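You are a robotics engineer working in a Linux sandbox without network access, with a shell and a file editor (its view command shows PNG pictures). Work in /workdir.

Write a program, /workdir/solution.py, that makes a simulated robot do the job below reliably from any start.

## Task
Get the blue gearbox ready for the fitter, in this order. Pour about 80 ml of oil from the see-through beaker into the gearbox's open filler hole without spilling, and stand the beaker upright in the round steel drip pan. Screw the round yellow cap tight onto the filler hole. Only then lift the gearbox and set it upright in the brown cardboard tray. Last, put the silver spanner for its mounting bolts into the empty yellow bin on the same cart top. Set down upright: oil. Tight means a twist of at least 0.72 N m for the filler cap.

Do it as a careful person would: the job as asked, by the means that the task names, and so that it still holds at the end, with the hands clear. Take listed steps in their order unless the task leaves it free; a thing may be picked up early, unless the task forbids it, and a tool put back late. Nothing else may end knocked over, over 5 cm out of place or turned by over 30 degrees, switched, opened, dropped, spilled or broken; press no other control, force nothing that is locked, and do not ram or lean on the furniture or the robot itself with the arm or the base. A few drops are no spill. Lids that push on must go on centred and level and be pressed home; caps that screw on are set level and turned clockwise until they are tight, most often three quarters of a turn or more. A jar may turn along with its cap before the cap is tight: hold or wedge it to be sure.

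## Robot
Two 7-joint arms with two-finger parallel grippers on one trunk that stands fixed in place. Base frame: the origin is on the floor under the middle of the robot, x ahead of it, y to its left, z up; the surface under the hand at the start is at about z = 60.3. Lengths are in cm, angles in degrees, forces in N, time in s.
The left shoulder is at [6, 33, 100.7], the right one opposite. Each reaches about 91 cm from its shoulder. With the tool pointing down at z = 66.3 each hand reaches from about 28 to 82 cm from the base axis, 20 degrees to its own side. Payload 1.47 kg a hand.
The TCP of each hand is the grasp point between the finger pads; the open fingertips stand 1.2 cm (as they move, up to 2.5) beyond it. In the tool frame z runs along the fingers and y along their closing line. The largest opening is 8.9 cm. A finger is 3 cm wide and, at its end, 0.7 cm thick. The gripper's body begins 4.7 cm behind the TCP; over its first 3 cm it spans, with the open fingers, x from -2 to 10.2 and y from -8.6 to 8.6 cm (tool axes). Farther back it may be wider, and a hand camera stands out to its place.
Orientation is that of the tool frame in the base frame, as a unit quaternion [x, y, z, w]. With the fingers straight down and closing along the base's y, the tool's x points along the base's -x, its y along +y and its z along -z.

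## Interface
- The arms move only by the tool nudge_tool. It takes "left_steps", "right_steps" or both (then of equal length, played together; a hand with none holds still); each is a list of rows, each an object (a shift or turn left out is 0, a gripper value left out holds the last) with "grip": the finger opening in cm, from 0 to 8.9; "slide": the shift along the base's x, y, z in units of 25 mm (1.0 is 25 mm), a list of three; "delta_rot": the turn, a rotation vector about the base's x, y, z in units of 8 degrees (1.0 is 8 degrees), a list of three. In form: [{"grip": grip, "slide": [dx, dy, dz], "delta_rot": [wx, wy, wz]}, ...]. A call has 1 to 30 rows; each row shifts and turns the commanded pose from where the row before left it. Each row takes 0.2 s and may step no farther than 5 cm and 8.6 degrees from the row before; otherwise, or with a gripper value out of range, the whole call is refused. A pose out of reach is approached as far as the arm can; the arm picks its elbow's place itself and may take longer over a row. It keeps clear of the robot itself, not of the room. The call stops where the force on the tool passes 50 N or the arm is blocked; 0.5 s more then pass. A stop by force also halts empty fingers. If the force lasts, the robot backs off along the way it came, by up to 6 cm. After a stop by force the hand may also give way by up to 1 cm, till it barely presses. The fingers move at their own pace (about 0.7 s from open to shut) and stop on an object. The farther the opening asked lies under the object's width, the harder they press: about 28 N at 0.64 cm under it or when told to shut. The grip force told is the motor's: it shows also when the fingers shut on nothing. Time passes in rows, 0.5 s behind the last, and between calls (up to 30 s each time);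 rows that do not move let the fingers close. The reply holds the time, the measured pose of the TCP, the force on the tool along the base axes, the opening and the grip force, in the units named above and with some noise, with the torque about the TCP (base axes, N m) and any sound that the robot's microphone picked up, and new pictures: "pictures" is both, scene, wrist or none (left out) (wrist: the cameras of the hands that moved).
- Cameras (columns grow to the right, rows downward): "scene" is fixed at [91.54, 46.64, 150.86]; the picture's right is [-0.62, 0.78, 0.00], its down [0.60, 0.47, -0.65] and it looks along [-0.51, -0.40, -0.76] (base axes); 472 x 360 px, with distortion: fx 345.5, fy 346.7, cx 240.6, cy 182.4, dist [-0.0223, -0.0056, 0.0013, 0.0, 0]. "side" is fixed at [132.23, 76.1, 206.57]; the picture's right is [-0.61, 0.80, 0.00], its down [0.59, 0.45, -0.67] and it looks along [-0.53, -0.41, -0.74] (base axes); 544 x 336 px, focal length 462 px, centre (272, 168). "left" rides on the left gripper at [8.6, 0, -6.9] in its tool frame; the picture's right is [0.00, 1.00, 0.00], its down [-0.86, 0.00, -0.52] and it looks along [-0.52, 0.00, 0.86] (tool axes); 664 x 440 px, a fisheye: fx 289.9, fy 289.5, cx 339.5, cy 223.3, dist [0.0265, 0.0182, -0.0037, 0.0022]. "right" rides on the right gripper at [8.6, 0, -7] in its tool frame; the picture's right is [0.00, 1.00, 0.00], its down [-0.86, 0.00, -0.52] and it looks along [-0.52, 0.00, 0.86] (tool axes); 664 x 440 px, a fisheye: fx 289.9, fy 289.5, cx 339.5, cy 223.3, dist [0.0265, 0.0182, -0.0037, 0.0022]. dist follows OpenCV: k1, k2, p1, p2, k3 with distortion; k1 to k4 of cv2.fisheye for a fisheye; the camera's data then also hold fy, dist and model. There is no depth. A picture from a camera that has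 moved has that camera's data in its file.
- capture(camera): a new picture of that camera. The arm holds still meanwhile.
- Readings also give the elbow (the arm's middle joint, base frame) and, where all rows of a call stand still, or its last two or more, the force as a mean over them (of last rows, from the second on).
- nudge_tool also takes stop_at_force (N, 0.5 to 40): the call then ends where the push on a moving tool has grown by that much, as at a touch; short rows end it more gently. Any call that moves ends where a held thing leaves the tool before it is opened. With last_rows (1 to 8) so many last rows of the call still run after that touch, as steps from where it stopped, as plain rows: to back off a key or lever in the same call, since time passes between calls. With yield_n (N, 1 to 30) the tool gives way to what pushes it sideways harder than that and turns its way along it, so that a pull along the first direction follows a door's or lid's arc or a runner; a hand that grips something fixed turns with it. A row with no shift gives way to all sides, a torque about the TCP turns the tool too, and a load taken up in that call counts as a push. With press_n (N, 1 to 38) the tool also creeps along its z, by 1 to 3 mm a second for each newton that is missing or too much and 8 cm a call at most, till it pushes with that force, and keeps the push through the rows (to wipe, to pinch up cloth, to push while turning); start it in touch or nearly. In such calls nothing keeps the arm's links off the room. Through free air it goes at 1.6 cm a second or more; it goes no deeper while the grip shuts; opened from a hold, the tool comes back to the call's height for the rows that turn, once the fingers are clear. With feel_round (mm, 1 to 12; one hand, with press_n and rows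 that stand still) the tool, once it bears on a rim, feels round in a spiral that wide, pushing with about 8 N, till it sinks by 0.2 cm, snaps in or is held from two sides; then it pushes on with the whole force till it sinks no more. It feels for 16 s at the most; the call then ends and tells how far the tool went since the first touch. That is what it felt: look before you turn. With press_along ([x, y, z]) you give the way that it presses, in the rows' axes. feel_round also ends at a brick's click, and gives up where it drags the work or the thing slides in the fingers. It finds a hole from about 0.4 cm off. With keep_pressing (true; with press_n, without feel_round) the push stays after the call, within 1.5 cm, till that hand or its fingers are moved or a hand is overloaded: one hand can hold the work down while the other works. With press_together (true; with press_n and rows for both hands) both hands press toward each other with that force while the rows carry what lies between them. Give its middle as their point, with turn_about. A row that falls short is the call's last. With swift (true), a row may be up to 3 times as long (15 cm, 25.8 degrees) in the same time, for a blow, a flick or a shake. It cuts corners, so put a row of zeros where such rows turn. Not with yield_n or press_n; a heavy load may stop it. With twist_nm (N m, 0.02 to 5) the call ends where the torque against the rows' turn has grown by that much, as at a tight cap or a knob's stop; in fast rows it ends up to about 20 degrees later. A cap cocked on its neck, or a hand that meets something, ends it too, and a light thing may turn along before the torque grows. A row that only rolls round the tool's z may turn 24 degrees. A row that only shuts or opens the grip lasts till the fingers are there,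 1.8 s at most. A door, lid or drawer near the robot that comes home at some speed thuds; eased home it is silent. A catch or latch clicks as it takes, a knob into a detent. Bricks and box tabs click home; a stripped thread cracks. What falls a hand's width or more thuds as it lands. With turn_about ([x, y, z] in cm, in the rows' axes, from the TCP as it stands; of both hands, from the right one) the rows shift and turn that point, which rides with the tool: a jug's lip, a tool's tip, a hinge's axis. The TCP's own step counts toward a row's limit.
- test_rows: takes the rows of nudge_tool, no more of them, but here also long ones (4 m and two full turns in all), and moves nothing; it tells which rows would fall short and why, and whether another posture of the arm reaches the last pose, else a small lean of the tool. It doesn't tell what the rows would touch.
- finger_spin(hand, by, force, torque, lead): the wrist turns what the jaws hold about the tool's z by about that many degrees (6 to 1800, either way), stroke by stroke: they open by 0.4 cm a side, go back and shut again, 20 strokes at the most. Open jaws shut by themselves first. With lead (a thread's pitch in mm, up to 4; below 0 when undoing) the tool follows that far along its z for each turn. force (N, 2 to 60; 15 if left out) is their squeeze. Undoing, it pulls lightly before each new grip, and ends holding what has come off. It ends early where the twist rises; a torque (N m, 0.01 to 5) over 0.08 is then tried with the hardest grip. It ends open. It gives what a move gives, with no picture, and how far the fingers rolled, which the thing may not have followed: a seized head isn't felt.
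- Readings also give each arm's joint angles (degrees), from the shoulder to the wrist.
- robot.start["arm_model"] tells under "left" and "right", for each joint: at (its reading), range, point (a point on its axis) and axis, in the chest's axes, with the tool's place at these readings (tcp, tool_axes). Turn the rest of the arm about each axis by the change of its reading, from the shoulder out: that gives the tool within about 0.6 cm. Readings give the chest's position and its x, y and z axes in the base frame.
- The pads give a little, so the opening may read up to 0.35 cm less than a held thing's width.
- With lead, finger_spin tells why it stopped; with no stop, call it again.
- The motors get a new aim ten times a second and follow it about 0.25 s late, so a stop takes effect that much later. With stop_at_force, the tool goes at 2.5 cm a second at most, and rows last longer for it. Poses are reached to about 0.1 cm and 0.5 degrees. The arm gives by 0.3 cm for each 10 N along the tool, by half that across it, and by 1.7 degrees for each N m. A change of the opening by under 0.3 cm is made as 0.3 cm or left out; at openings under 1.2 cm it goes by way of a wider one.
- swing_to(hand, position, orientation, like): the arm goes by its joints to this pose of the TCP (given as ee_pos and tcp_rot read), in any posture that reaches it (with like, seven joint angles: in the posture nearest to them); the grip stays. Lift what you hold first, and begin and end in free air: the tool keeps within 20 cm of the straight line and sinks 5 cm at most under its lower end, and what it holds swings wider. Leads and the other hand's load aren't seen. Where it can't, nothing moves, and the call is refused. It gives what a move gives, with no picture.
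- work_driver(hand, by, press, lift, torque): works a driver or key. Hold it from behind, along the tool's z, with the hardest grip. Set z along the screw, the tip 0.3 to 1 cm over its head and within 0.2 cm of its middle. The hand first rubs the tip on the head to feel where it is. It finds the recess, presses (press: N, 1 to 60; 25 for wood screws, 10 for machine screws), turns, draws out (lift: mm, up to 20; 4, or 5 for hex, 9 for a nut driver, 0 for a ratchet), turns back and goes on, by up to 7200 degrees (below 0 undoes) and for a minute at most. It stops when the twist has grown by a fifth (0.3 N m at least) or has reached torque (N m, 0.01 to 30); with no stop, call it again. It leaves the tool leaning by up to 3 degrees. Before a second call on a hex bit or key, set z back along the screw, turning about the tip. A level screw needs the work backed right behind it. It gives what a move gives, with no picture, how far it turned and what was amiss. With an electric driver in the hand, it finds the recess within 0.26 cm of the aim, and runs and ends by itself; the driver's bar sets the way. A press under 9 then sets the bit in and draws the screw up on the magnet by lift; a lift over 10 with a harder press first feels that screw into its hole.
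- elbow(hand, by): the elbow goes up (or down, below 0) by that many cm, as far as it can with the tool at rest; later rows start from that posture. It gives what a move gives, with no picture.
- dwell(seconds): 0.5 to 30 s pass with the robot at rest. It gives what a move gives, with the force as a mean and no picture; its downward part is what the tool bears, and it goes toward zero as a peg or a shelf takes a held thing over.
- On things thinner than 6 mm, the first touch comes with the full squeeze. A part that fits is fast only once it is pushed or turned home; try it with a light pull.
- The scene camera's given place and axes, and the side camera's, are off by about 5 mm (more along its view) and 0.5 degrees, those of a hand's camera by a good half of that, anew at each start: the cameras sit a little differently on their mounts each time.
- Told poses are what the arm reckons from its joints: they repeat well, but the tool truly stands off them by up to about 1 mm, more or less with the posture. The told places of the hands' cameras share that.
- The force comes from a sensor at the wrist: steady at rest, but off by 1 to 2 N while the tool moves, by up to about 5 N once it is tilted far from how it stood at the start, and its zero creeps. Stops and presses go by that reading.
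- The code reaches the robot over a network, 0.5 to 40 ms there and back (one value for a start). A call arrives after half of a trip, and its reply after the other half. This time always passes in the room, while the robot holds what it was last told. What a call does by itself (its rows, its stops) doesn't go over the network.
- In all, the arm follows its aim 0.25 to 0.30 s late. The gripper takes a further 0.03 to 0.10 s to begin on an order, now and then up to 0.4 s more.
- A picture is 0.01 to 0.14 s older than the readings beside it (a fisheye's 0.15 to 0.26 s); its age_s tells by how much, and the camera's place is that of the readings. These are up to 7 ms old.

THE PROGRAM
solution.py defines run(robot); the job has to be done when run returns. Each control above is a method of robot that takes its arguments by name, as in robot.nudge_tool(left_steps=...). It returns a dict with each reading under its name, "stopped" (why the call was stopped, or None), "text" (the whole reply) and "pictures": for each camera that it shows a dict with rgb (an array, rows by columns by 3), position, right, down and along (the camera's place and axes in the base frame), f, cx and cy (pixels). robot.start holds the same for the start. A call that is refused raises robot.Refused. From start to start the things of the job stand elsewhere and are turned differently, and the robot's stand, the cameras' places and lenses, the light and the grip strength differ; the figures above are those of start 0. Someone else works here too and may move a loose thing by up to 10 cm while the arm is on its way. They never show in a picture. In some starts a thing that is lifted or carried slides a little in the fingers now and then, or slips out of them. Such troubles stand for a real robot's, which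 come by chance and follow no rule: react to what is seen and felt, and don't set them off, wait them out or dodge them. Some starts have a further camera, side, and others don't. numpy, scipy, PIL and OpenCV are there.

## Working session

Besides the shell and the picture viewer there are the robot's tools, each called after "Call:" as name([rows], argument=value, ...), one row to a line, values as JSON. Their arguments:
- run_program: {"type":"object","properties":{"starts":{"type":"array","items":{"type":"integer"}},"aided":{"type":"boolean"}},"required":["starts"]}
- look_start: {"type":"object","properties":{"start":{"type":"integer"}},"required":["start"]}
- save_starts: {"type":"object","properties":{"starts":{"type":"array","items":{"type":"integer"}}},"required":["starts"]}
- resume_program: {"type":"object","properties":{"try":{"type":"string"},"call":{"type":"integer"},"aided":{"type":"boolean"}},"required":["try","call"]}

Start 0 reads:
clock: 0.0
left_ee_pos: [47.03, 23.57, 99.58]
left_tcp_rot: [0.0, 1.0, 0.0, 0.0]
left_force: [0.0, 0.0, 0.0]
left_torque: [0.0, 0.0, 0.0]
left_gripper_width: 8.88
left_grasp_force: 0.1
left_joint angles: [80.0, -22.2, -59.2, 122.5, -20.2, 70.4, -150.2]
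left_elbow: [9.01, 42.18, 128.8]
right_ee_pos: [45.37, -9.06, 97.66]
right_tcp_rot: [-0.002, 1.0, -0.001, 0.0]
right_force: [0.0, 0.0, 0.0]
right_torque: [0.0, 0.0, 0.0]
right_gripper_width: 8.88
right_grasp_force: 0.0
right_joint angles: [26.8, -1.9, 4.4, 117.5, 0.1, 64.4, -148.9]
right_elbow: [9.6, -30.7, 130.2]
chest position: [0.01, 0.01, 100.7]
chest axes: [[1.0, 0.0, 0.0], [0.0, 1.0, 0.0], [0.0, 0.0, 1.0]]
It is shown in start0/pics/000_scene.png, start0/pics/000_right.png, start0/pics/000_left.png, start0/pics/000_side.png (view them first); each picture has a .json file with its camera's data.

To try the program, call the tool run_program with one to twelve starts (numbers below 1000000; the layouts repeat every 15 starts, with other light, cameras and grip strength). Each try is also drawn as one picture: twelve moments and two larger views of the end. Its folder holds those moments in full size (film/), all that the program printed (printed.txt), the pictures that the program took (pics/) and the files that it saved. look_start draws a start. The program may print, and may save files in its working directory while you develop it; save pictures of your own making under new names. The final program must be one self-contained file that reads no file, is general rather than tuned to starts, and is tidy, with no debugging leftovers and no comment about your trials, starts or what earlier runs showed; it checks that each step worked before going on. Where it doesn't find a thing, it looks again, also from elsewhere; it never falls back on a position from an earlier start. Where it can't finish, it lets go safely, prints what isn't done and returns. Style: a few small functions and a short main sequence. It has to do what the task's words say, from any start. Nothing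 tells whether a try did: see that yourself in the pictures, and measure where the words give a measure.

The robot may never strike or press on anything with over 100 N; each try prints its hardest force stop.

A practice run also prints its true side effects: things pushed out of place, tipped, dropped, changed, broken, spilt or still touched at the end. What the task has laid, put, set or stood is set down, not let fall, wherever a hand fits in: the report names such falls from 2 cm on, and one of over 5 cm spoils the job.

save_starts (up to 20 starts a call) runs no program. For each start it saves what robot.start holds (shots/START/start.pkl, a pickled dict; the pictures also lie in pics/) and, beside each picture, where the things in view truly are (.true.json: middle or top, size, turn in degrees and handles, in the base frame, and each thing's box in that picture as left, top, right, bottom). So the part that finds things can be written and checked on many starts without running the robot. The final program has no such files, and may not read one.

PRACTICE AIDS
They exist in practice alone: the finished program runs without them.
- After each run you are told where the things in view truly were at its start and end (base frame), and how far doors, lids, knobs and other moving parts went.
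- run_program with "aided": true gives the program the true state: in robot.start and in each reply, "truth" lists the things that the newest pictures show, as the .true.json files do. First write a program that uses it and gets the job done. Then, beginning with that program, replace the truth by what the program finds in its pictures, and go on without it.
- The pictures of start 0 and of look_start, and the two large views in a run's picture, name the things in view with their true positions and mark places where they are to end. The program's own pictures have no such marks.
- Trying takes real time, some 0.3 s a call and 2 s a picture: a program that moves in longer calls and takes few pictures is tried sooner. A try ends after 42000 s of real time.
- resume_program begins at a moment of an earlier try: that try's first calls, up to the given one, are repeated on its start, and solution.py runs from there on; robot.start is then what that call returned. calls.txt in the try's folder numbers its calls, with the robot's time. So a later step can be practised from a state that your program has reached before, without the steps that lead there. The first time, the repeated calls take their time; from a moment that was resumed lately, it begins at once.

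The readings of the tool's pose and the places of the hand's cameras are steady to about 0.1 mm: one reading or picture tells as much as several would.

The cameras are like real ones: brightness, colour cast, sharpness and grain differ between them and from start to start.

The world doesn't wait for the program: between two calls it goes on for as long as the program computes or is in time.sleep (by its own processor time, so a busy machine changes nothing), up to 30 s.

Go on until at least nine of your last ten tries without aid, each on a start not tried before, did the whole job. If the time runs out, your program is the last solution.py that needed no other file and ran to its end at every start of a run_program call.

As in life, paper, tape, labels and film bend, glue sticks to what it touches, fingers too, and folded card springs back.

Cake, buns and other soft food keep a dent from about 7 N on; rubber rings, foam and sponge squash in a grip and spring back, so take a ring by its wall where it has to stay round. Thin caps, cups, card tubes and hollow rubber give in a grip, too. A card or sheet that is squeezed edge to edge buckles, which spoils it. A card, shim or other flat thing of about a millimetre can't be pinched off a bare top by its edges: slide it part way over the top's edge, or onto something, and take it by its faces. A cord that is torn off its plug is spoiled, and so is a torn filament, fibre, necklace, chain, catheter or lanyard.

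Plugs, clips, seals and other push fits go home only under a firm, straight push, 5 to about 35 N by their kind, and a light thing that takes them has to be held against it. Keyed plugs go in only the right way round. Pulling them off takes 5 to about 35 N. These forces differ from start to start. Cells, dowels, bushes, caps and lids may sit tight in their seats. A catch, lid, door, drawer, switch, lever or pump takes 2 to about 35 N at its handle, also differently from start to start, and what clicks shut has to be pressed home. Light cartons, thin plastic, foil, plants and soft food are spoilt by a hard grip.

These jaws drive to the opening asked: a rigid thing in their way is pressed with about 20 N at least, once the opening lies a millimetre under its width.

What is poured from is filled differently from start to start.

```bash
cd /workdir; ls -laR . | head -50; cat start0/pics/*.json; nproc; free -g; python3 -c "import sys,cv2,numpy,scipy;print(sys.version,cv2.__version__,numpy.__version__,scipy.__version__)"; pip list 2>/dev/null
```

```text
.:
total 16
drwxr-xr-x  4 agent agent 4096 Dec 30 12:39 .
drwxr-xr-x 22 root  root  4096 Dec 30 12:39 ..
drwxr-xr-x  2 agent agent 4096 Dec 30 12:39 pics
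drwxr-xr-x  3 agent agent 4096 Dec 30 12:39 start0

./pics:
total 8
drwxr-xr-x 2 agent agent 4096 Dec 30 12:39 .
drwxr-xr-x 4 agent agent 4096 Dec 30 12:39 ..

./start0:
total 12
drwxr-xr-x 3 agent agent 4096 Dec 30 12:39 .
drwxr-xr-x 4 agent agent 4096 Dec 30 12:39 ..
drwxr-xr-x 2 agent agent 4096 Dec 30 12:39 pics

./start0/pics:
total 1292
drwxr-xr-x 2 agent agent   4096 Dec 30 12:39 .
drwxr-xr-x 3 agent agent   4096 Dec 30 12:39 ..
-rw-r--r-- 1 agent agent    268 Jan  1  1970 000_left.json
-rw-r--r-- 1 agent agent 339080 Jan  1  1970 000_left.png
-rw-r--r-- 1 agent agent    269 Jan  1  1970 000_right.json
-rw-r--r-- 1 agent agent 436425 Jan  1  1970 000_right.png
-rw-r--r-- 1 agent agent    271 Jan  1  1970 000_scene.json
-rw-r--r-- 1 agent agent 216590 Jan  1  1970 000_scene.png
-rw-r--r-- 1 agent agent    196 Jan  1  1970 000_side.json
-rw-r--r-- 1 agent agent 300802 Jan  1  1970 000_side.png
{"position": [38.43, 23.59, 106.48], "right": [-0.0002, 1.0, 0.0011], "down": [0.8556, -0.0004, 0.5176], "along": [0.5176, 0.001, -0.8556], "f": 289.9, "cx": 339.5, "cy": 223.3, "fy": 289.5, "dist": [0.0265, 0.0182, -0.0037, 0.0022], "model": "fisheye", "age_s": 0.24}{"position": [36.76, -9.14, 104.63], "right": [-0.0025, 1.0, -0.001], "down": [0.8562, 0.0026, 0.5166], "along": [0.5166, 0.0004, -0.8562], "f": 289.9, "cx": 339.5, "cy": 223.3, "fy": 289.5, "dist": [0.0265, 0.0182, -0.0037, 0.0022], "model": "fisheye", "age_s": 0.169}{"position": [91.54, 46.64, 150.86], "right": [-0.6207, 0.7841, 0.0], "down": [0.5963, 0.4721, -0.6492], "along": [-0.5091, -0.403, -0.7606], "f": 345.5, "cx": 240.6, "cy": 182.4, "fy": 346.7, "dist": [-0.0223, -0.0056, 0.0013, 0.0, 0], "model": "radial", "age_s": 0.098}{"position": [132.23, 76.1, 206.57], "right": [-0.6056, 0.7958, 0.0], "down": [0.5902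, 0.4491, -0.6708], "along": [-0.5338, -0.4062, -0.7417], "f": 461.6, "cx": 272.0, "cy": 168.0, "age_s": 0.111}2
               total        used        free      shared  buff/cache   available
Mem:               3           0           3           0           0           3
Swap:              0           0           0
3.13.15 (main, Aug  5 2026, 12:25:43) [GCC 15.3.0] 4.12.0 2.3.5 1.16.1
```

View /workdir/start0/pics/000_scene.png

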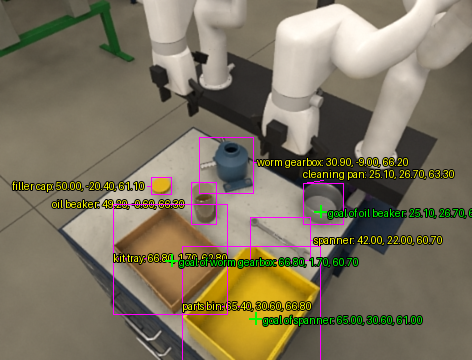

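View /workdir/start0/pics/000_right.png

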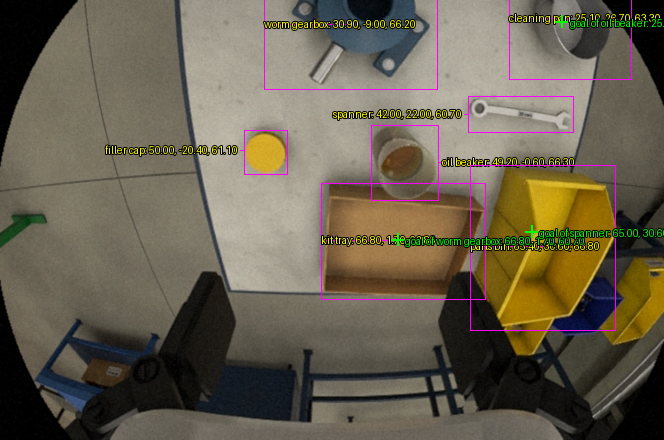

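View /workdir/start0/pics/000_left.png

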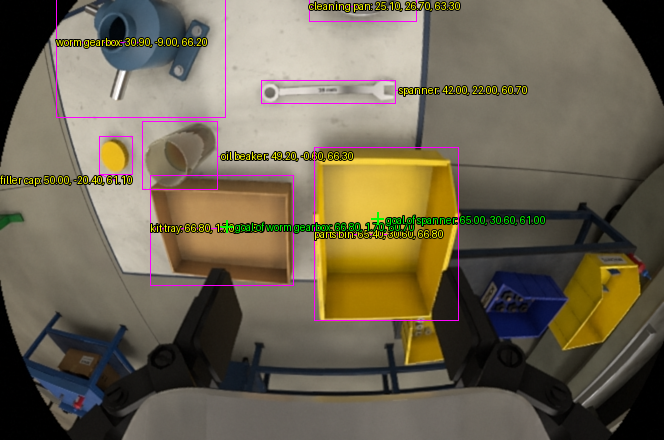

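View /workdir/start0/pics/000_side.png

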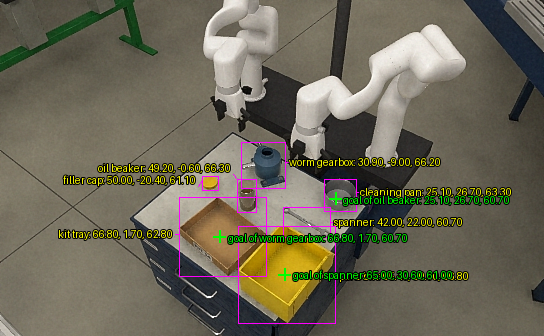

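Call:
save_starts(starts=[0,1,2,3,4,5,6,7,8,9,10,11,12,13,14,15,16,17,18,19])

```text
shots/0: start.pkl, pics/000_scene.true.json, pics/000_right.true.json, pics/000_left.true.json, pics/000_side.true.json
shots/1: start.pkl, pics/000_scene.true.json, pics/000_right.true.json, pics/000_left.true.json, pics/000_side.true.json
shots/2: start.pkl, pics/000_scene.true.json, pics/000_right.true.json, pics/000_left.true.json, pics/000_side.true.json
shots/3: start.pkl, pics/000_scene.true.json, pics/000_right.true.json, pics/000_left.true.json, pics/000_side.true.json
shots/4: start.pkl, pics/000_scene.true.json, pics/000_right.true.json, pics/000_left.true.json, pics/000_side.true.json
shots/5: start.pkl, pics/000_scene.true.json, pics/000_right.true.json, pics/000_left.true.json, pics/000_side.true.json
shots/6: start.pkl, pics/000_scene.true.json, pics/000_right.true.json, pics/000_left.true.json, pics/000_side.true.json
shots/7: start.pkl, pics/000_scene.true.json, pics/000_right.true.json, pics/000_left.true.json, pics/000_side.true.json
shots/8: start.pkl, pics/000_scene.true.json, pics/000_right.true.json, pics/000_left.true.json, pics/000_side.true.json
shots/9: start.pkl, pics/000_scene.true.json, pics/000_right.true.json, pics/000_left.true.json, pics/000_side.true.json
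shots/10: start.pkl, pics/000_scene.true.json, pics/000_right.true.json, pics/000_left.true.json, pics/000_side.true.json
shots/11: start.pkl, pics/000_scene.true.json, pics/000_right.true.json, pics/000_left.true.json, pics/000_side.true.json
shots/12: start.pkl, pics/000_scene.true.json, pics/000_right.true.json, pics/000_left.true.json, pics/000_side.true.json
shots/13: start.pkl, pics/000_scene.true.json, pics/000_right.true.json, pics/000_left.true.json, pics/000_side.true.json
shots/14: start.pkl, pics/000_scene.true.json, pics/000_right.true.json, pics/000_left.true.json, pics/000_side.true.json
shots/15: start.pkl, pics/000_scene.true.json, pics/000_right.true.json, pics/000_left.true.json, pics/000_side.true.json
shots/16: start.pkl, pics/000_scene.true.json, pics/000_right.true.json, pics/000_left.true.json, pics/000_side.true.json
shots/17: start.pkl, pics/000_scene.true.json, pics/000_right.true.json, pics/000_left.true.json, pics/000_side.true.json
shots/18: start.pkl, pics/000_scene.true.json, pics/000_right.true.json, pics/000_left.true.json, pics/000_side.true.json
shots/19: start.pkl, pics/000_scene.true.json, pics/000_right.true.json, pics/000_left.true.json, pics/000_side.true.json
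```

```bash
cd /workdir; ls -R shots/0; cat shots/0/pics/000_scene.true.json; python3 -c "
import pickle
d=pickle.load(open('shots/0/start.pkl','rb'))
for k,v in d.items():
    if k=='pictures':
        for c,p in v.items(): print(c,{a:(b.shape if hasattr(b,'shape') else b) for a,b in p.items()})
    else: print(k,':',v)
"
```

```text
shots/0:
pics
start.pkl

shots/0/pics:
000_left.json
000_left.png
000_left.true.json
000_right.json
000_right.png
000_right.true.json
000_scene.json
000_scene.png
000_scene.true.json
000_side.json
000_side.png
000_side.true.json
{"time_s": 0.0, "things": [{"name": "oil beaker", "centre": [49.2, -0.6, 66.3], "size": [7.2, 6.8, 12.0], "yaw": 167.0, "tilt": 0, "foot_top_z": [60.3, 72.3], "box": [191, 182, 216, 224]}, {"name": "worm gearbox", "centre": [30.9, -9.0, 66.2], "size": [21.0, 16.6, 11.8], "yaw": -124.0, "tilt": 0, "foot_top_z": [60.3, 72.1], "box": [199, 137, 253, 193]}, {"name": "wash beaker", "top": [25.1, 26.7, 60.7], "size": [8.0, 8.0], "yaw": 8.0}, {"name": "kit tray", "top": [66.8, 1.7, 60.7], "size": [24.4, 18.4], "yaw": 85.0}, {"name": "spanner", "centre": [42.0, 22.0, 60.7], "size": [20.8, 3.2, 0.8], "yaw": 90.0, "tilt": 0, "foot_top_z": [60.3, 61.1], "box": [250, 217, 310, 260]}, {"name": "parts bin", "centre": [65.4, 30.6, 66.8], "size": [20.0, 27.2, 13.0], "yaw": -90.0, "tilt": 0, "foot_top_z": [60.3, 73.3], "box": [182, 246, 320, 370]}, {"name": "filler cap", "centre": [50.0, -20.4, 61.1], "size": [6.4, 6.4, 1.6], "yaw": -90.0, "tilt": 0, "foot_top_z": [60.3, 61.9], "box": [151, 177, 171, 194]}, {"name": "cleaning pan", "centre": [25.1, 26.7, 63.3], "size": [12.4, 11.8, 6.0], "yaw": 8.0, "tilt": 0, "foot_top_z": [60.3, 66.3], "box": [303, 183, 343, 224]}, {"name": "kit tray", "centre": [66.8, 1.7, 62.8], "size": [26.0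, 20.0, 5.0], "yaw": 85.0, "tilt": 0, "foot_top_z": [60.3, 65.3], "box": [113, 204, 227, 314]}]}stopped : None
text : clock: 0.0
left_ee_pos: [47.03, 23.57, 99.58]
left_tcp_rot: [0.0, 1.0, 0.0, 0.0]
left_force: [0.0, 0.0, 0.0]
left_torque: [0.0, 0.0, 0.0]
left_gripper_width: 8.88
left_grasp_force: 0.1
left_joint angles: [80.0, -22.2, -59.2, 122.5, -20.2, 70.4, -150.2]
left_elbow: [9.01, 42.18, 128.8]
right_ee_pos: [45.37, -9.06, 97.66]
right_tcp_rot: [-0.002, 1.0, -0.001, 0.0]
right_force: [0.0, 0.0, 0.0]
right_torque: [0.0, 0.0, 0.0]
right_gripper_width: 8.88
right_grasp_force: 0.0
right_joint angles: [26.8, -1.9, 4.4, 117.5, 0.1, 64.4, -148.9]
right_elbow: [9.6, -30.7, 130.2]
chest position: [0.01, 0.01, 100.7]
chest axes: [[1.0, 0.0, 0.0], [0.0, 1.0, 0.0], [0.0, 0.0, 1.0]]
clock : 0.0
left_ee_pos : [47.03, 23.57, 99.58]
left_tcp_rot : [0.0, 1.0, 0.0, 0.0]
left_force : [0.0, 0.0, 0.0]
left_torque : [0.0, 0.0, 0.0]
left_gripper_width : 8.88
left_grasp_force : 0.1
left_joint angles : [80.0, -22.2, -59.2, 122.5, -20.2, 70.4, -150.2]
left_elbow : [9.01, 42.18, 128.8]
right_ee_pos : [45.37, -9.06, 97.66]
right_tcp_rot : [-0.002, 1.0, -0.001, 0.0]
right_force : [0.0, 0.0, 0.0]
right_torque : [0.0, 0.0, 0.0]
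right_gripper_width : 8.88
right_grasp_force : 0.0
right_joint angles : [26.8, -1.9, 4.4, 117.5, 0.1, 64.4, -148.9]
right_elbow : [9.6, -30.7, 130.2]
chest position : [0.01, 0.01, 100.7]
chest axes : [[1.0, 0.0, 0.0], [0.0, 1.0, 0.0], [0.0, 0.0, 1.0]]
scene {'position': (3,), 'right': (3,), 'down': (3,), 'along': (3,), 'f': 345.5, 'cx': 240.6, 'cy': 182.4, 'fy': 346.7, 'dist': (5,), 'model': 'radial', 'age_s': 0.098, 'rgb': (360, 472, 3)}
right {'position': (3,), 'right': (3,), 'down': (3,), 'along': (3,), 'f': 289.9, 'cx': 339.5, 'cy': 223.3, 'fy': 289.5, 'dist': (4,), 'model': 'fisheye', 'age_s': 0.169, 'rgb': (440, 664, 3)}
left {'position': (3,), 'right': (3,), 'down': (3,), 'along': (3,), 'f': 289.9, 'cx': 339.5, 'cy': 223.3, 'fy': 289.5, 'dist': (4,), 'model': 'fisheye', 'age_s': 0.24, 'rgb': (440, 664, 3)}
side {'position': (3,), 'right': (3,), 'down': (3,), 'along': (3,), 'f': 461.6, 'cx': 272.0, 'cy': 168.0, 'age_s': 0.111, 'rgb': (336, 544, 3)}
arm_model : {'left': {'at': [80.0, -22.18, -59.24, 122.46, -20.17, 70.45, -150.23], 'range': [[-175.0, 175.0], [-116.0, 118.0], [-175.0, 175.0], [-3.0, 181.0], [-175.0, 175.0], [-95.0, 178.0], [-175.0, 175.0]], 'point': [[6.0, 33.0, 0.0], [6.0, 33.0, 0.0], [4.08, 43.89, 27.13], [8.96, 42.23, 28.15], [40.43, 27.34, 23.56], [40.43, 27.34, 23.56], [47.03, 23.57, 13.86]], 'axis': [[0.0, 0.0, -1.0], [0.9848, 0.1736, 0.0], [0.0655, -0.3717, -0.926], [0.3655, 0.8725, -0.3244], [-0.8186, 0.4672, 0.3342], [0.4958, 0.8684, 0.0006], [-0.0007, -0.0003, 1.0]], 'slides': [False, False, False, False, False, False, False], 'tcp': [47.04, 23.58, -1.12], 'tool_axes': [[-1.0, -0.0007, -0.0007], [-0.0007, 1.0, 0.0003], [0.0007, 0.0003, -1.0]]}, 'right': {'at': [26.82, -1.91, 4.44, 117.53, 0.09, 64.42, -148.95], 'range': [[-175.0, 175.0], [-116.0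, 118.0], [-175.0, 175.0], [-3.0, 181.0], [-175.0, 175.0], [-95.0, 178.0], [-175.0, 175.0]], 'point': [[6.0, -33.0, 0.0], [6.0, -33.0, 0.0], [5.13, -33.44, 29.28], [9.61, -30.72, 29.46], [38.89, -12.97, 21.63], [38.89, -12.97, 21.63], [45.39, -9.05, 11.92]], 'axis': [[0.0, 0.0, 1.0], [-0.4512, 0.8924, 0.0], [-0.0297, -0.015, 0.9994], [-0.5189, 0.8548, -0.0026], [0.7713, 0.4669, -0.4326], [-0.5183, 0.8552, -0.0012], [-0.0001, -0.0015, -1.0]], 'slides': [False, False, False, False, False, False, False], 'tcp': [45.38, -9.07, -3.06], 'tool_axes': [[-1.0, -0.0029, 0.0002], [-0.0029, 1.0, -0.0015], [-0.0001, -0.0015, -1.0]]}}
```

```bash
cd /workdir; python3 -c "
import pickle,json,glob
for s in range(20):
    d=pickle.load(open(f'shots/{s}/start.pkl','rb'))
    T={}
    for f in glob.glob(f'shots/{s}/pics/*.true.json'):
        for t in json.load(open(f))['things']:
            T[t['name']+('_top' if 'top' in t else '')]=t
    print('==',s,d['left_ee_pos'],d['right_ee_pos'],d['chest position'],d['pictures']['scene']['position'],list(d['pictures']),[p['rgb'].shape[:2] for p in d['pictures'].values()])
    for k in sorted(T):
        t=T[k]; print('   ',k,t.get('centre',t.get('top')),t['size'],t['yaw'],t.get('foot_top_z'),{a:b for a,b in t.items() if a not in ('name','centre','top','size','yaw','foot_top_z','box','tilt')})
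"
```

```text
== 0 [47.03, 23.57, 99.58] [45.37, -9.06, 97.66] [0.01, 0.01, 100.7] [ 91.54  46.64 150.86] ['scene', 'right', 'left', 'side'] [(360, 472), (440, 664), (440, 664), (336, 544)]
    cleaning pan [25.1, 26.7, 63.3] [12.4, 11.8, 6.0] 8.0 [60.3, 66.3] {}
    filler cap [50.0, -20.4, 61.1] [6.4, 6.4, 1.6] -90.0 [60.3, 61.9] {}
    kit tray [66.8, 1.7, 62.8] [26.0, 20.0, 5.0] 85.0 [60.3, 65.3] {}
    kit tray_top [66.8, 1.7, 60.7] [24.4, 18.4] 85.0 None {}
    oil beaker [49.2, -0.6, 66.3] [7.2, 6.8, 12.0] 167.0 [60.3, 72.3] {}
    parts bin [65.4, 30.6, 66.8] [20.0, 27.2, 13.0] -90.0 [60.3, 73.3] {}
    spanner [42.0, 22.0, 60.7] [20.8, 3.2, 0.8] 90.0 [60.3, 61.1] {}
    wash beaker_top [25.1, 26.7, 60.7] [8.0, 8.0] 8.0 None {}
    worm gearbox [30.9, -9.0, 66.2] [21.0, 16.6, 11.8] -124.0 [60.3, 72.1] {}
== 1 [54.94, 32.13, 100.06] [44.05, -14.2, 101.13] [-0.01, -0.02, 100.7] [ 84.6  -51.06 147.77] ['scene', 'right', 'left', 'side'] [(360, 472), (440, 664), (440, 664), (336, 544)]
    filler cap [51.4, -23.0, 61.1] [6.4, 6.4, 1.6] -90.0 [60.3, 61.9] {}
    kit tray_top [72.9, -2.5, 60.7] [24.4, 18.4] 76.0 None {}
    oil beaker [42.4, 8.6, 66.3] [7.2, 6.8, 12.0] -176.0 [60.3, 72.3] {}
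    parts bin [72.4, 31.7, 66.8] [20.0, 27.2, 13.0] -163.0 [60.3, 73.3] {}
    spanner [42.5, 29.0, 60.7] [20.8, 3.2, 0.8] 97.0 [60.3, 61.1] {}
    wash beaker_top [30.4, 19.0, 60.7] [8.0, 8.0] -90.0 None {}
    worm gearbox [43.1, -7.4, 66.2] [21.0, 16.6, 11.8] 175.0 [60.3, 72.1] {}
== 2 [41.96, 19.53, 104.94] [42.38, -18.57, 100.55] [-0.0, 0.0, 100.7] [112.61  46.3  190.73] ['scene', 'right', 'left', 'side'] [(360, 472), (440, 664), (440, 664), (336, 544)]
    cleaning pan [31.0, 27.6, 63.3] [12.4, 11.8, 6.0] 129.0 [60.3, 66.3] {}
    filler cap [58.1, -28.0, 61.1] [6.4, 6.4, 1.6] -90.0 [60.3, 61.9] {}
    kit tray_top [76.0, -10.1, 60.7] [24.4, 18.4] 84.0 None {}
    oil beaker [55.0, -3.4, 66.3] [7.2, 6.8, 12.0] 110.0 [60.3, 72.3] {}
    parts bin [78.7, 22.4, 66.8] [20.0, 27.2, 13.0] 1.0 [60.3, 73.3] {}
    spanner [49.9, 19.3, 60.7] [20.8, 3.2, 0.8] 60.0 [60.3, 61.1] {}
    wash beaker_top [31.0, 27.6, 60.7] [8.0, 8.0] 129.0 None {}
    worm gearbox [39.2, -13.6, 66.2] [21.0, 16.6, 11.8] -82.0 [60.3, 72.1] {}
== 3 [42.81, 31.83, 104.39] [46.02, -4.98, 97.9] [0.02, 0.01, 100.71] [102.31 -30.58 140.04] ['scene', 'right', 'left', 'side'] [(360, 472), (440, 664), (440, 664), (336, 544)]
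    cleaning pan [37.6, 26.9, 63.3] [12.4, 11.8, 6.0] -88.0 [60.3, 66.3] {}
    filler cap [60.0, -13.1, 61.1] [6.4, 6.4, 1.6] -90.0 [60.3, 61.9] {}
    kit tray [64.6, 2.6, 62.8] [26.0, 20.0, 5.0] 180.0 [60.3, 65.3] {}
    kit tray_top [64.6, 2.6, 60.7] [24.4, 18.4] 180.0 None {}
    oil beaker [72.3, 22.2, 66.3] [7.2, 6.8, 12.0] -15.0 [60.3, 72.3] {}
    parts bin [75.4, 37.9, 66.8] [20.0, 27.2, 13.0] -90.0 [60.3, 73.3] {}
    spanner [47.1, 36.5, 60.7] [20.8, 3.2, 0.8] 1.0 [60.3, 61.1] {}
    wash beaker_top [37.6, 26.9, 60.7] [8.0, 8.0] -88.0 None {}
    worm gearbox [38.3, 5.4, 66.2] [21.0, 16.6, 11.8] -1.0 [60.3, 72.1] {}
== 4 [40.58, 22.2, 102.81] [43.04, -17.02, 104.05] [0.01, -0.02, 100.69] [103.32 -54.12 129.44] ['scene', 'right', 'left', 'side'] [(360, 472), (440, 664), (440, 664), (336, 544)]
    cleaning pan [27.8, 34.6, 63.3] [12.4, 11.8, 6.0] -106.0 [60.3, 66.3] {}
    filler cap [56.1, -23.0, 61.1] [6.4, 6.4, 1.6] -90.0 [60.3, 61.9] {}
    kit tray_top [73.1, -8.0, 60.7] [24.4, 18.4] -90.0 None {}
    oil beaker [51.1, 5.7, 66.3] [7.2, 6.8, 12.0] -124.0 [60.3, 72.3] {}
    parts bin [71.5, 28.0, 66.8] [20.0, 27.2, 13.0] -90.0 [60.3, 73.3] {}
    spanner [46.7, 25.8, 60.7] [20.8, 3.2, 0.8] 94.0 [60.3, 61.1] {}
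    wash beaker_top [27.8, 34.6, 60.7] [8.0, 8.0] -106.0 None {}
    worm gearbox [30.3, -4.4, 66.2] [21.0, 16.6, 11.8] -18.0 [60.3, 72.1] {}
== 5 [45.34, 32.59, 99.46] [45.67, -7.56, 97.63] [-0.02, -0.02, 100.68] [ 75.32 -68.07 132.77] ['scene', 'right', 'left', 'side'] [(360, 472), (440, 664), (440, 664), (336, 544)]
    cleaning pan [31.5, 31.6, 63.3] [12.4, 11.8, 6.0] -71.0 [60.3, 66.3] {}
    filler cap [55.0, -18.3, 61.1] [6.4, 6.4, 1.6] -90.0 [60.3, 61.9] {}
    kit tray_top [76.1, 2.1, 60.7] [24.4, 18.4] 66.0 None {}
    oil beaker [55.0, 16.7, 66.3] [7.2, 6.8, 12.0] -90.0 [60.3, 72.3] {}
    parts bin [70.4, 32.7, 66.8] [20.0, 27.2, 13.0] -90.0 [60.3, 73.3] {}
    spanner [45.0, 24.8, 60.7] [20.8, 3.2, 0.8] -102.0 [60.3, 61.1] {}
    wash beaker_top [31.5, 31.6, 60.7] [8.0, 8.0] -71.0 None {}
    worm gearbox [47.8, -1.1, 66.2] [21.0, 16.6, 11.8] 80.0 [60.3, 72.1] {}
== 6 [45.43, 27.34, 97.67] [59.18, -22.26, 99.08] [0.01, 0.01, 100.7] [124.28 -13.72 189.69] ['scene', 'right', 'left', 'side'] [(360, 472), (440, 664), (440, 664), (336, 544)]
    cleaning pan [35.4, 14.0, 63.3] [12.4, 11.8, 6.0] 90.0 [60.3, 66.3] {}
    filler cap [65.7, -18.0, 61.1] [6.4, 6.4, 1.6] -90.0 [60.3, 61.9] {}
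    kit tray_top [81.1, 1.2, 60.7] [24.4, 18.4] 179.0 None {}
    oil beaker [61.6, 8.0, 66.3] [7.2, 6.8, 12.0] 84.0 [60.3, 72.3] {}
    parts bin [80.0, 30.3, 66.8] [20.0, 27.2, 13.0] -174.0 [60.3, 73.3] {}
    spanner [52.5, 13.6, 60.7] [20.8, 3.2, 0.8] 95.0 [60.3, 61.1] {}
    wash beaker_top [35.4, 14.0, 60.7] [8.0, 8.0] 90.0 None {}
    worm gearbox [45.8, -8.9, 66.2] [21.0, 16.6, 11.8] 165.0 [60.3, 72.1] {}
== 7 [47.92, 24.79, 98.98] [47.75, -15.91, 95.84] [-0.01, 0.01, 100.7] [102.32  61.29 155.37] ['scene', 'right', 'left', 'side'] [(360, 472), (440, 664), (440, 664), (336, 544)]
    cleaning pan [31.5, 40.3, 63.3] [12.4, 11.8, 6.0] -137.0 [60.3, 66.3] {}
    filler cap [58.7, -18.0, 61.1] [6.4, 6.4, 1.6] -90.0 [60.3, 61.9] {}
    kit tray_top [77.2, -11.6, 60.7] [24.4, 18.4] 103.0 None {}
    oil beaker [80.2, 19.1, 66.3] [7.2, 6.8, 12.0] 3.0 [60.3, 72.3] {}
    parts bin [68.4, 34.8, 66.8] [20.0, 27.2, 13.0] -93.0 [60.3, 73.3] {}
    spanner [39.4, 14.3, 60.7] [20.8, 3.2, 0.8] 17.0 [60.3, 61.1] {}
    wash beaker_top [31.5, 40.3, 60.7] [8.0, 8.0] -137.0 None {}
    worm gearbox [33.7, -7.0, 66.2] [21.0, 16.6, 11.8] -170.0 [60.3, 72.1] {}
== 8 [48.34, 16.71, 97.92] [46.58, -16.55, 98.45] [0.02, 0.0, 100.69] [117.98 -41.8  131.5 ] ['scene', 'right', 'left', 'side'] [(360, 472), (440, 664), (440, 664), (336, 544)]
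    cleaning pan [33.8, 29.7, 63.3] [12.4, 11.8, 6.0] -83.0 [60.3, 66.3] {}
    filler cap [61.5, -23.0, 61.1] [6.4, 6.4, 1.6] -90.0 [60.3, 61.9] {}
    kit tray_top [78.5, -8.0, 60.7] [24.4, 18.4] -90.0 None {}
    oil beaker [65.4, 11.7, 66.3] [7.2, 6.8, 12.0] 43.0 [60.3, 72.3] {}
    parts bin [76.9, 28.0, 66.8] [20.0, 27.2, 13.0] -90.0 [60.3, 73.3] {}
    spanner [45.9, 19.2, 60.7] [20.8, 3.2, 0.8] 175.0 [60.3, 61.1] {}
    wash beaker_top [33.8, 29.7, 60.7] [8.0, 8.0] -83.0 None {}
    worm gearbox [43.4, -19.2, 66.2] [21.0, 16.6, 11.8] -47.0 [60.3, 72.1] {}
== 9 [46.53, 26.19, 102.4] [43.37, -16.25, 101.03] [0.01, 0.0, 100.7] [127.83  23.76 132.13] ['scene', 'right', 'left', 'side'] [(360, 472), (440, 664), (440, 664), (336, 544)]
    cleaning pan [30.9, 19.0, 63.3] [12.4, 11.8, 6.0] -90.0 [60.3, 66.3] {}
    filler cap [51.9, -23.0, 61.1] [6.4, 6.4, 1.6] -90.0 [60.3, 61.9] {}
    kit tray_top [67.3, -14.9, 60.7] [24.4, 18.4] -87.0 None {}
    oil beaker [47.5, 14.3, 66.3] [7.2, 6.8, 12.0] -7.0 [60.3, 72.3] {}
    parts bin [73.1, 24.1, 66.8] [20.0, 27.2, 13.0] -44.0 [60.3, 73.3] {}
    spanner [46.1, 30.0, 60.7] [20.8, 3.2, 0.8] 76.0 [60.3, 61.1] {}
    wash beaker_top [30.9, 19.0, 60.7] [8.0, 8.0] -90.0 None {}
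    worm gearbox [44.4, -6.7, 66.2] [21.0, 16.6, 11.8] -177.0 [60.3, 72.1] {}
== 10 [43.89, 14.69, 99.25] [51.08, -26.03, 96.31] [0.0, 0.0, 100.71] [ 89.17  71.07 145.4 ] ['scene', 'right', 'left', 'side'] [(360, 472), (440, 664), (440, 664), (336, 544)]
    cleaning pan [30.2, 26.3, 63.3] [12.4, 11.8, 6.0] -1.0 [60.3, 66.3] {}
    filler cap [55.0, -24.7, 61.1] [6.4, 6.4, 1.6] -90.0 [60.3, 61.9] {}
    kit tray [74.1, -22.3, 62.8] [26.0, 20.0, 5.0] -176.0 [60.3, 65.3] {}
    kit tray_top [74.1, -22.3, 60.7] [24.4, 18.4] -176.0 None {}
    oil beaker [43.3, 17.2, 66.3] [7.2, 6.8, 12.0] -90.0 [60.3, 72.3] {}
    parts bin [75.4, 17.3, 66.8] [20.0, 27.2, 13.0] 168.0 [60.3, 73.3] {}
    spanner [54.8, 25.8, 60.7] [20.8, 3.2, 0.8] -114.0 [60.3, 61.1] {}
    wash beaker_top [30.2, 26.3, 60.7] [8.0, 8.0] -1.0 None {}
    worm gearbox [36.5, -7.5, 66.2] [21.0, 16.6, 11.8] 56.0 [60.3, 72.1] {}
== 11 [56.16, 34.76, 98.91] [44.44, -13.0, 101.96] [-0.01, 0.0, 100.7] [ 89.32 -42.74 155.63] ['scene', 'right', 'left', 'side'] [(360, 472), (440, 664), (440, 664), (336, 544)]
    filler cap [55.0, -16.6, 61.1] [6.4, 6.4, 1.6] -90.0 [60.3, 61.9] {}
    kit tray_top [72.5, -9.4, 60.7] [24.4, 18.4] -99.0 None {}
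    oil beaker [56.9, 35.4, 66.3] [7.2, 6.8, 12.0] -167.0 [60.3, 72.3] {}
    parts bin [75.8, 28.6, 66.8] [20.0, 27.2, 13.0] -8.0 [60.3, 73.3] {}
    spanner [45.7, 21.0, 60.7] [20.8, 3.2, 0.8] -104.0 [60.3, 61.1] {}
    wash beaker_top [30.9, 21.2, 60.7] [8.0, 8.0] 56.0 None {}
    worm gearbox [37.8, -13.0, 66.2] [21.0, 16.6, 11.8] 2.0 [60.3, 72.1] {}
== 12 [43.1, 16.93, 104.72] [57.43, -29.27, 99.02] [-0.01, 0.0, 100.69] [131.78 -14.89 136.2 ] ['scene', 'right', 'left', 'side'] [(360, 472), (440, 664), (440, 664), (336, 544)]
    cleaning pan [39.0, 16.8, 63.3] [12.4, 11.8, 6.0] 12.0 [60.3, 66.3] {}
    filler cap [65.0, -28.0, 61.1] [6.4, 6.4, 1.6] -90.0 [60.3, 61.9] {}
    kit tray_top [82.0, -13.0, 60.7] [24.4, 18.4] -90.0 None {}
    oil beaker [66.7, 3.5, 66.3] [7.2, 6.8, 12.0] 9.0 [60.3, 72.3] {}
    parts bin [80.4, 23.0, 66.8] [20.0, 27.2, 13.0] -90.0 [60.3, 73.3] {}
    spanner [57.5, 22.4, 60.7] [20.8, 3.2, 0.8] 76.0 [60.3, 61.1] {}
    wash beaker_top [39.0, 16.8, 60.7] [8.0, 8.0] 12.0 None {}
    worm gearbox [40.2, -24.4, 66.2] [21.0, 16.6, 11.8] 179.0 [60.3, 72.1] {}
== 13 [46.4, 32.89, 98.52] [54.15, -8.47, 95.44] [0.0, -0.01, 100.69] [143.18  40.32 165.83] ['scene', 'right', 'left', 'side'] [(360, 472), (440, 664), (440, 664), (336, 544)]
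    cleaning pan [32.0, 20.8, 63.3] [12.4, 11.8, 6.0] -166.0 [60.3, 66.3] {}
    filler cap [55.0, -16.3, 61.1] [6.4, 6.4, 1.6] -90.0 [60.3, 61.9] {}
    kit tray [76.7, 6.5, 62.8] [26.0, 20.0, 5.0] 0.0 [60.3, 65.3] {}
    kit tray_top [76.7, 6.5, 60.7] [24.4, 18.4] 0.0 None {}
    oil beaker [53.9, 14.4, 66.3] [7.2, 6.8, 12.0] 3.0 [60.3, 72.3] {}
    parts bin [70.4, 34.7, 66.8] [20.0, 27.2, 13.0] -90.0 [60.3, 73.3] {}
    spanner [46.1, 37.0, 60.7] [20.8, 3.2, 0.8] 144.0 [60.3, 61.1] {}
    wash beaker_top [32.0, 20.8, 60.7] [8.0, 8.0] -166.0 None {}
    worm gearbox [35.4, -7.2, 66.2] [21.0, 16.6, 11.8] -112.0 [60.3, 72.1] {}
== 14 [44.06, 30.27, 103.51] [49.04, -15.67, 96.01] [-0.01, -0.01, 100.71] [111.39  21.51 152.4 ] ['scene', 'right', 'left', 'side'] [(360, 472), (440, 664), (440, 664), (336, 544)]
    filler cap [55.0, -13.6, 61.1] [6.4, 6.4, 1.6] -90.0 [60.3, 61.9] {}
    kit tray_top [76.5, 2.5, 60.7] [24.4, 18.4] 93.0 None {}
    oil beaker [55.4, 6.4, 66.3] [7.2, 6.8, 12.0] -81.0 [60.3, 72.3] {}
    parts bin [70.4, 37.4, 66.8] [20.0, 27.2, 13.0] -90.0 [60.3, 73.3] {}
    spanner [36.6, 40.1, 60.7] [20.8, 3.2, 0.8] -13.0 [60.3, 61.1] {}
    wash beaker_top [29.9, 16.3, 60.7] [8.0, 8.0] -2.0 None {}
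    worm gearbox [36.7, -12.7, 66.2] [21.0, 16.6, 11.8] -127.0 [60.3, 72.1] {}
== 15 [54.22, 33.51, 102.15] [61.47, -23.83, 98.65] [-0.01, 0.01, 100.7] [111.51 -12.5  138.09] ['scene', 'right', 'left', 'side'] [(360, 472), (440, 664), (440, 664), (336, 544)]
    filler cap [50.0, -20.4, 61.1] [6.4, 6.4, 1.6] -90.0 [60.3, 61.9] {}
    kit tray_top [66.8, 1.7, 60.7] [24.4, 18.4] 85.0 None {}
    oil beaker [49.2, -0.6, 66.3] [7.2, 6.8, 12.0] 167.0 [60.3, 72.3] {}
    parts bin [65.4, 30.6, 66.8] [20.0, 27.2, 13.0] -90.0 [60.3, 73.3] {}
    spanner [42.0, 22.0, 60.7] [20.8, 3.2, 0.8] 90.0 [60.3, 61.1] {}
    wash beaker_top [25.1, 26.7, 60.7] [8.0, 8.0] 8.0 None {}
    worm gearbox [30.9, -9.0, 66.2] [21.0, 16.6, 11.8] -124.0 [60.3, 72.1] {}
== 16 [44.0, 30.31, 104.33] [44.17, -13.93, 102.95] [-0.01, 0.0, 100.7] [ 81.06 -64.3  133.89] ['scene', 'right', 'left', 'side'] [(360, 472), (440, 664), (440, 664), (336, 544)]
    filler cap [51.4, -23.0, 61.1] [6.4, 6.4, 1.6] -90.0 [60.3, 61.9] {}
    kit tray_top [72.9, -2.5, 60.7] [24.4, 18.4] 76.0 None {}
    oil beaker [42.4, 8.6, 66.3] [7.2, 6.8, 12.0] -176.0 [60.3, 72.3] {}
    parts bin [72.4, 31.7, 66.8] [20.0, 27.2, 13.0] -163.0 [60.3, 73.3] {}
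    spanner [42.5, 29.0, 60.7] [20.8, 3.2, 0.8] 97.0 [60.3, 61.1] {}
    wash beaker_top [30.4, 19.0, 60.7] [8.0, 8.0] -90.0 None {}
    worm gearbox [43.1, -7.4, 66.2] [21.0, 16.6, 11.8] 175.0 [60.3, 72.1] {}
== 17 [44.0, 14.4, 103.18] [57.4, -24.81, 97.94] [0.02, -0.01, 100.69] [101.02  47.31 152.39] ['scene', 'right', 'left', 'side'] [(360, 472), (440, 664), (440, 664), (336, 544)]
    cleaning pan [31.0, 27.6, 63.3] [12.4, 11.8, 6.0] 129.0 [60.3, 66.3] {}
    filler cap [58.1, -28.0, 61.1] [6.4, 6.4, 1.6] -90.0 [60.3, 61.9] {}
    kit tray [76.0, -10.1, 62.8] [26.0, 20.0, 5.0] 84.0 [60.3, 65.3] {}
    kit tray_top [76.0, -10.1, 60.7] [24.4, 18.4] 84.0 None {}
    oil beaker [55.0, -3.4, 66.3] [7.2, 6.8, 12.0] 110.0 [60.3, 72.3] {}
    parts bin [78.7, 22.4, 66.8] [20.0, 27.2, 13.0] 1.0 [60.3, 73.3] {}
    spanner [49.9, 19.3, 60.7] [20.8, 3.2, 0.8] 60.0 [60.3, 61.1] {}
    wash beaker_top [31.0, 27.6, 60.7] [8.0, 8.0] 129.0 None {}
    worm gearbox [39.2, -13.6, 66.2] [21.0, 16.6, 11.8] -82.0 [60.3, 72.1] {}
== 18 [27.5, 66.83, 105.57] [46.05, -4.5, 96.49] [-0.02, -0.01, 100.71] [122.18  71.06 131.23] ['scene', 'right', 'left', 'side'] [(360, 472), (440, 664), (440, 664), (336, 544)]
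    filler cap [60.0, -13.1, 61.1] [6.4, 6.4, 1.6] -90.0 [60.3, 61.9] {}
    kit tray [64.6, 2.6, 62.8] [26.0, 20.0, 5.0] 180.0 [60.3, 65.3] {}
    kit tray_top [64.6, 2.6, 60.7] [24.4, 18.4] 180.0 None {}
    oil beaker [72.3, 22.2, 66.3] [7.2, 6.8, 12.0] -15.0 [60.3, 72.3] {}
    parts bin [75.4, 37.9, 66.8] [20.0, 27.2, 13.0] -90.0 [60.3, 73.3] {}
    spanner [47.1, 36.5, 60.7] [20.8, 3.2, 0.8] 1.0 [60.3, 61.1] {}
    wash beaker_top [37.6, 26.9, 60.7] [8.0, 8.0] -88.0 None {}
    worm gearbox [38.3, 5.4, 66.2] [21.0, 16.6, 11.8] -1.0 [60.3, 72.1] {}
== 19 [42.26, 18.89, 101.02] [44.75, -11.88, 101.85] [0.02, 0.0, 100.69] [113.74  17.75 151.1 ] ['scene', 'right', 'left', 'side'] [(360, 472), (440, 664), (440, 664), (336, 544)]
    cleaning pan [27.8, 34.6, 63.3] [12.4, 11.8, 6.0] -106.0 [60.3, 66.3] {}
    filler cap [56.1, -23.0, 61.1] [6.4, 6.4, 1.6] -90.0 [60.3, 61.9] {}
    kit tray_top [73.1, -8.0, 60.7] [24.4, 18.4] -90.0 None {}
    oil beaker [51.1, 5.7, 66.3] [7.2, 6.8, 12.0] -124.0 [60.3, 72.3] {}
    parts bin [71.5, 28.0, 66.8] [20.0, 27.2, 13.0] -90.0 [60.3, 73.3] {}
    spanner [46.7, 25.8, 60.7] [20.8, 3.2, 0.8] 94.0 [60.3, 61.1] {}
    wash beaker_top [27.8, 34.6, 60.7] [8.0, 8.0] -106.0 None {}
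    worm gearbox [30.3, -4.4, 66.2] [21.0, 16.6, 11.8] -18.0 [60.3, 72.1] {}
```

```bash
cd /workdir; mkdir -p v; cat > mont.py <<'E'
import cv2,numpy as np,sys
def mont(ims,cols,out,scale=1.0,labels=None):
    ims=[cv2.imread(i) if isinstance(i,str) else i for i in ims]
    ims=[cv2.resize(i,None,fx=scale,fy=scale,interpolation=cv2.INTER_CUBIC if scale>1 else cv2.INTER_AREA) for i in ims]
    h=max(i.shape[0] for i in ims); w=max(i.shape[1] for i in ims)
    rows=(len(ims)+cols-1)//cols
    M=np.zeros((rows*h,cols*w,3),np.uint8)
    for k,i in enumerate(ims):
        if i.ndim==2: i=cv2.cvtColor(i,cv2.COLOR_GRAY2BGR)
        y,x=(k//cols)*h,(k%cols)*w
        M[y:y+i.shape[0],x:x+i.shape[1]]=i
        if labels: cv2.putText(M,str(labels[k]),(x+4,y+16),0,0.55,(0,255,0),2)
    cv2.imwrite(out,M)
if __name__=='__main__':
    mont(sys.argv[4:],int(sys.argv[2]),sys.argv[1],float(sys.argv[3]),[a.split('/')[-1][:-4] for a in sys.argv[4:]])
E
python3 -c "
from mont import *
mont([f'shots/{s}/pics/000_scene.png' for s in range(16)],4,'v/scenes.png',1,list(range(16)))
mont([f'shots/{s}/pics/000_right.png' for s in range(9)],3,'v/rights.png',1,list(range(16)))
"
```

```text
(no output)
```

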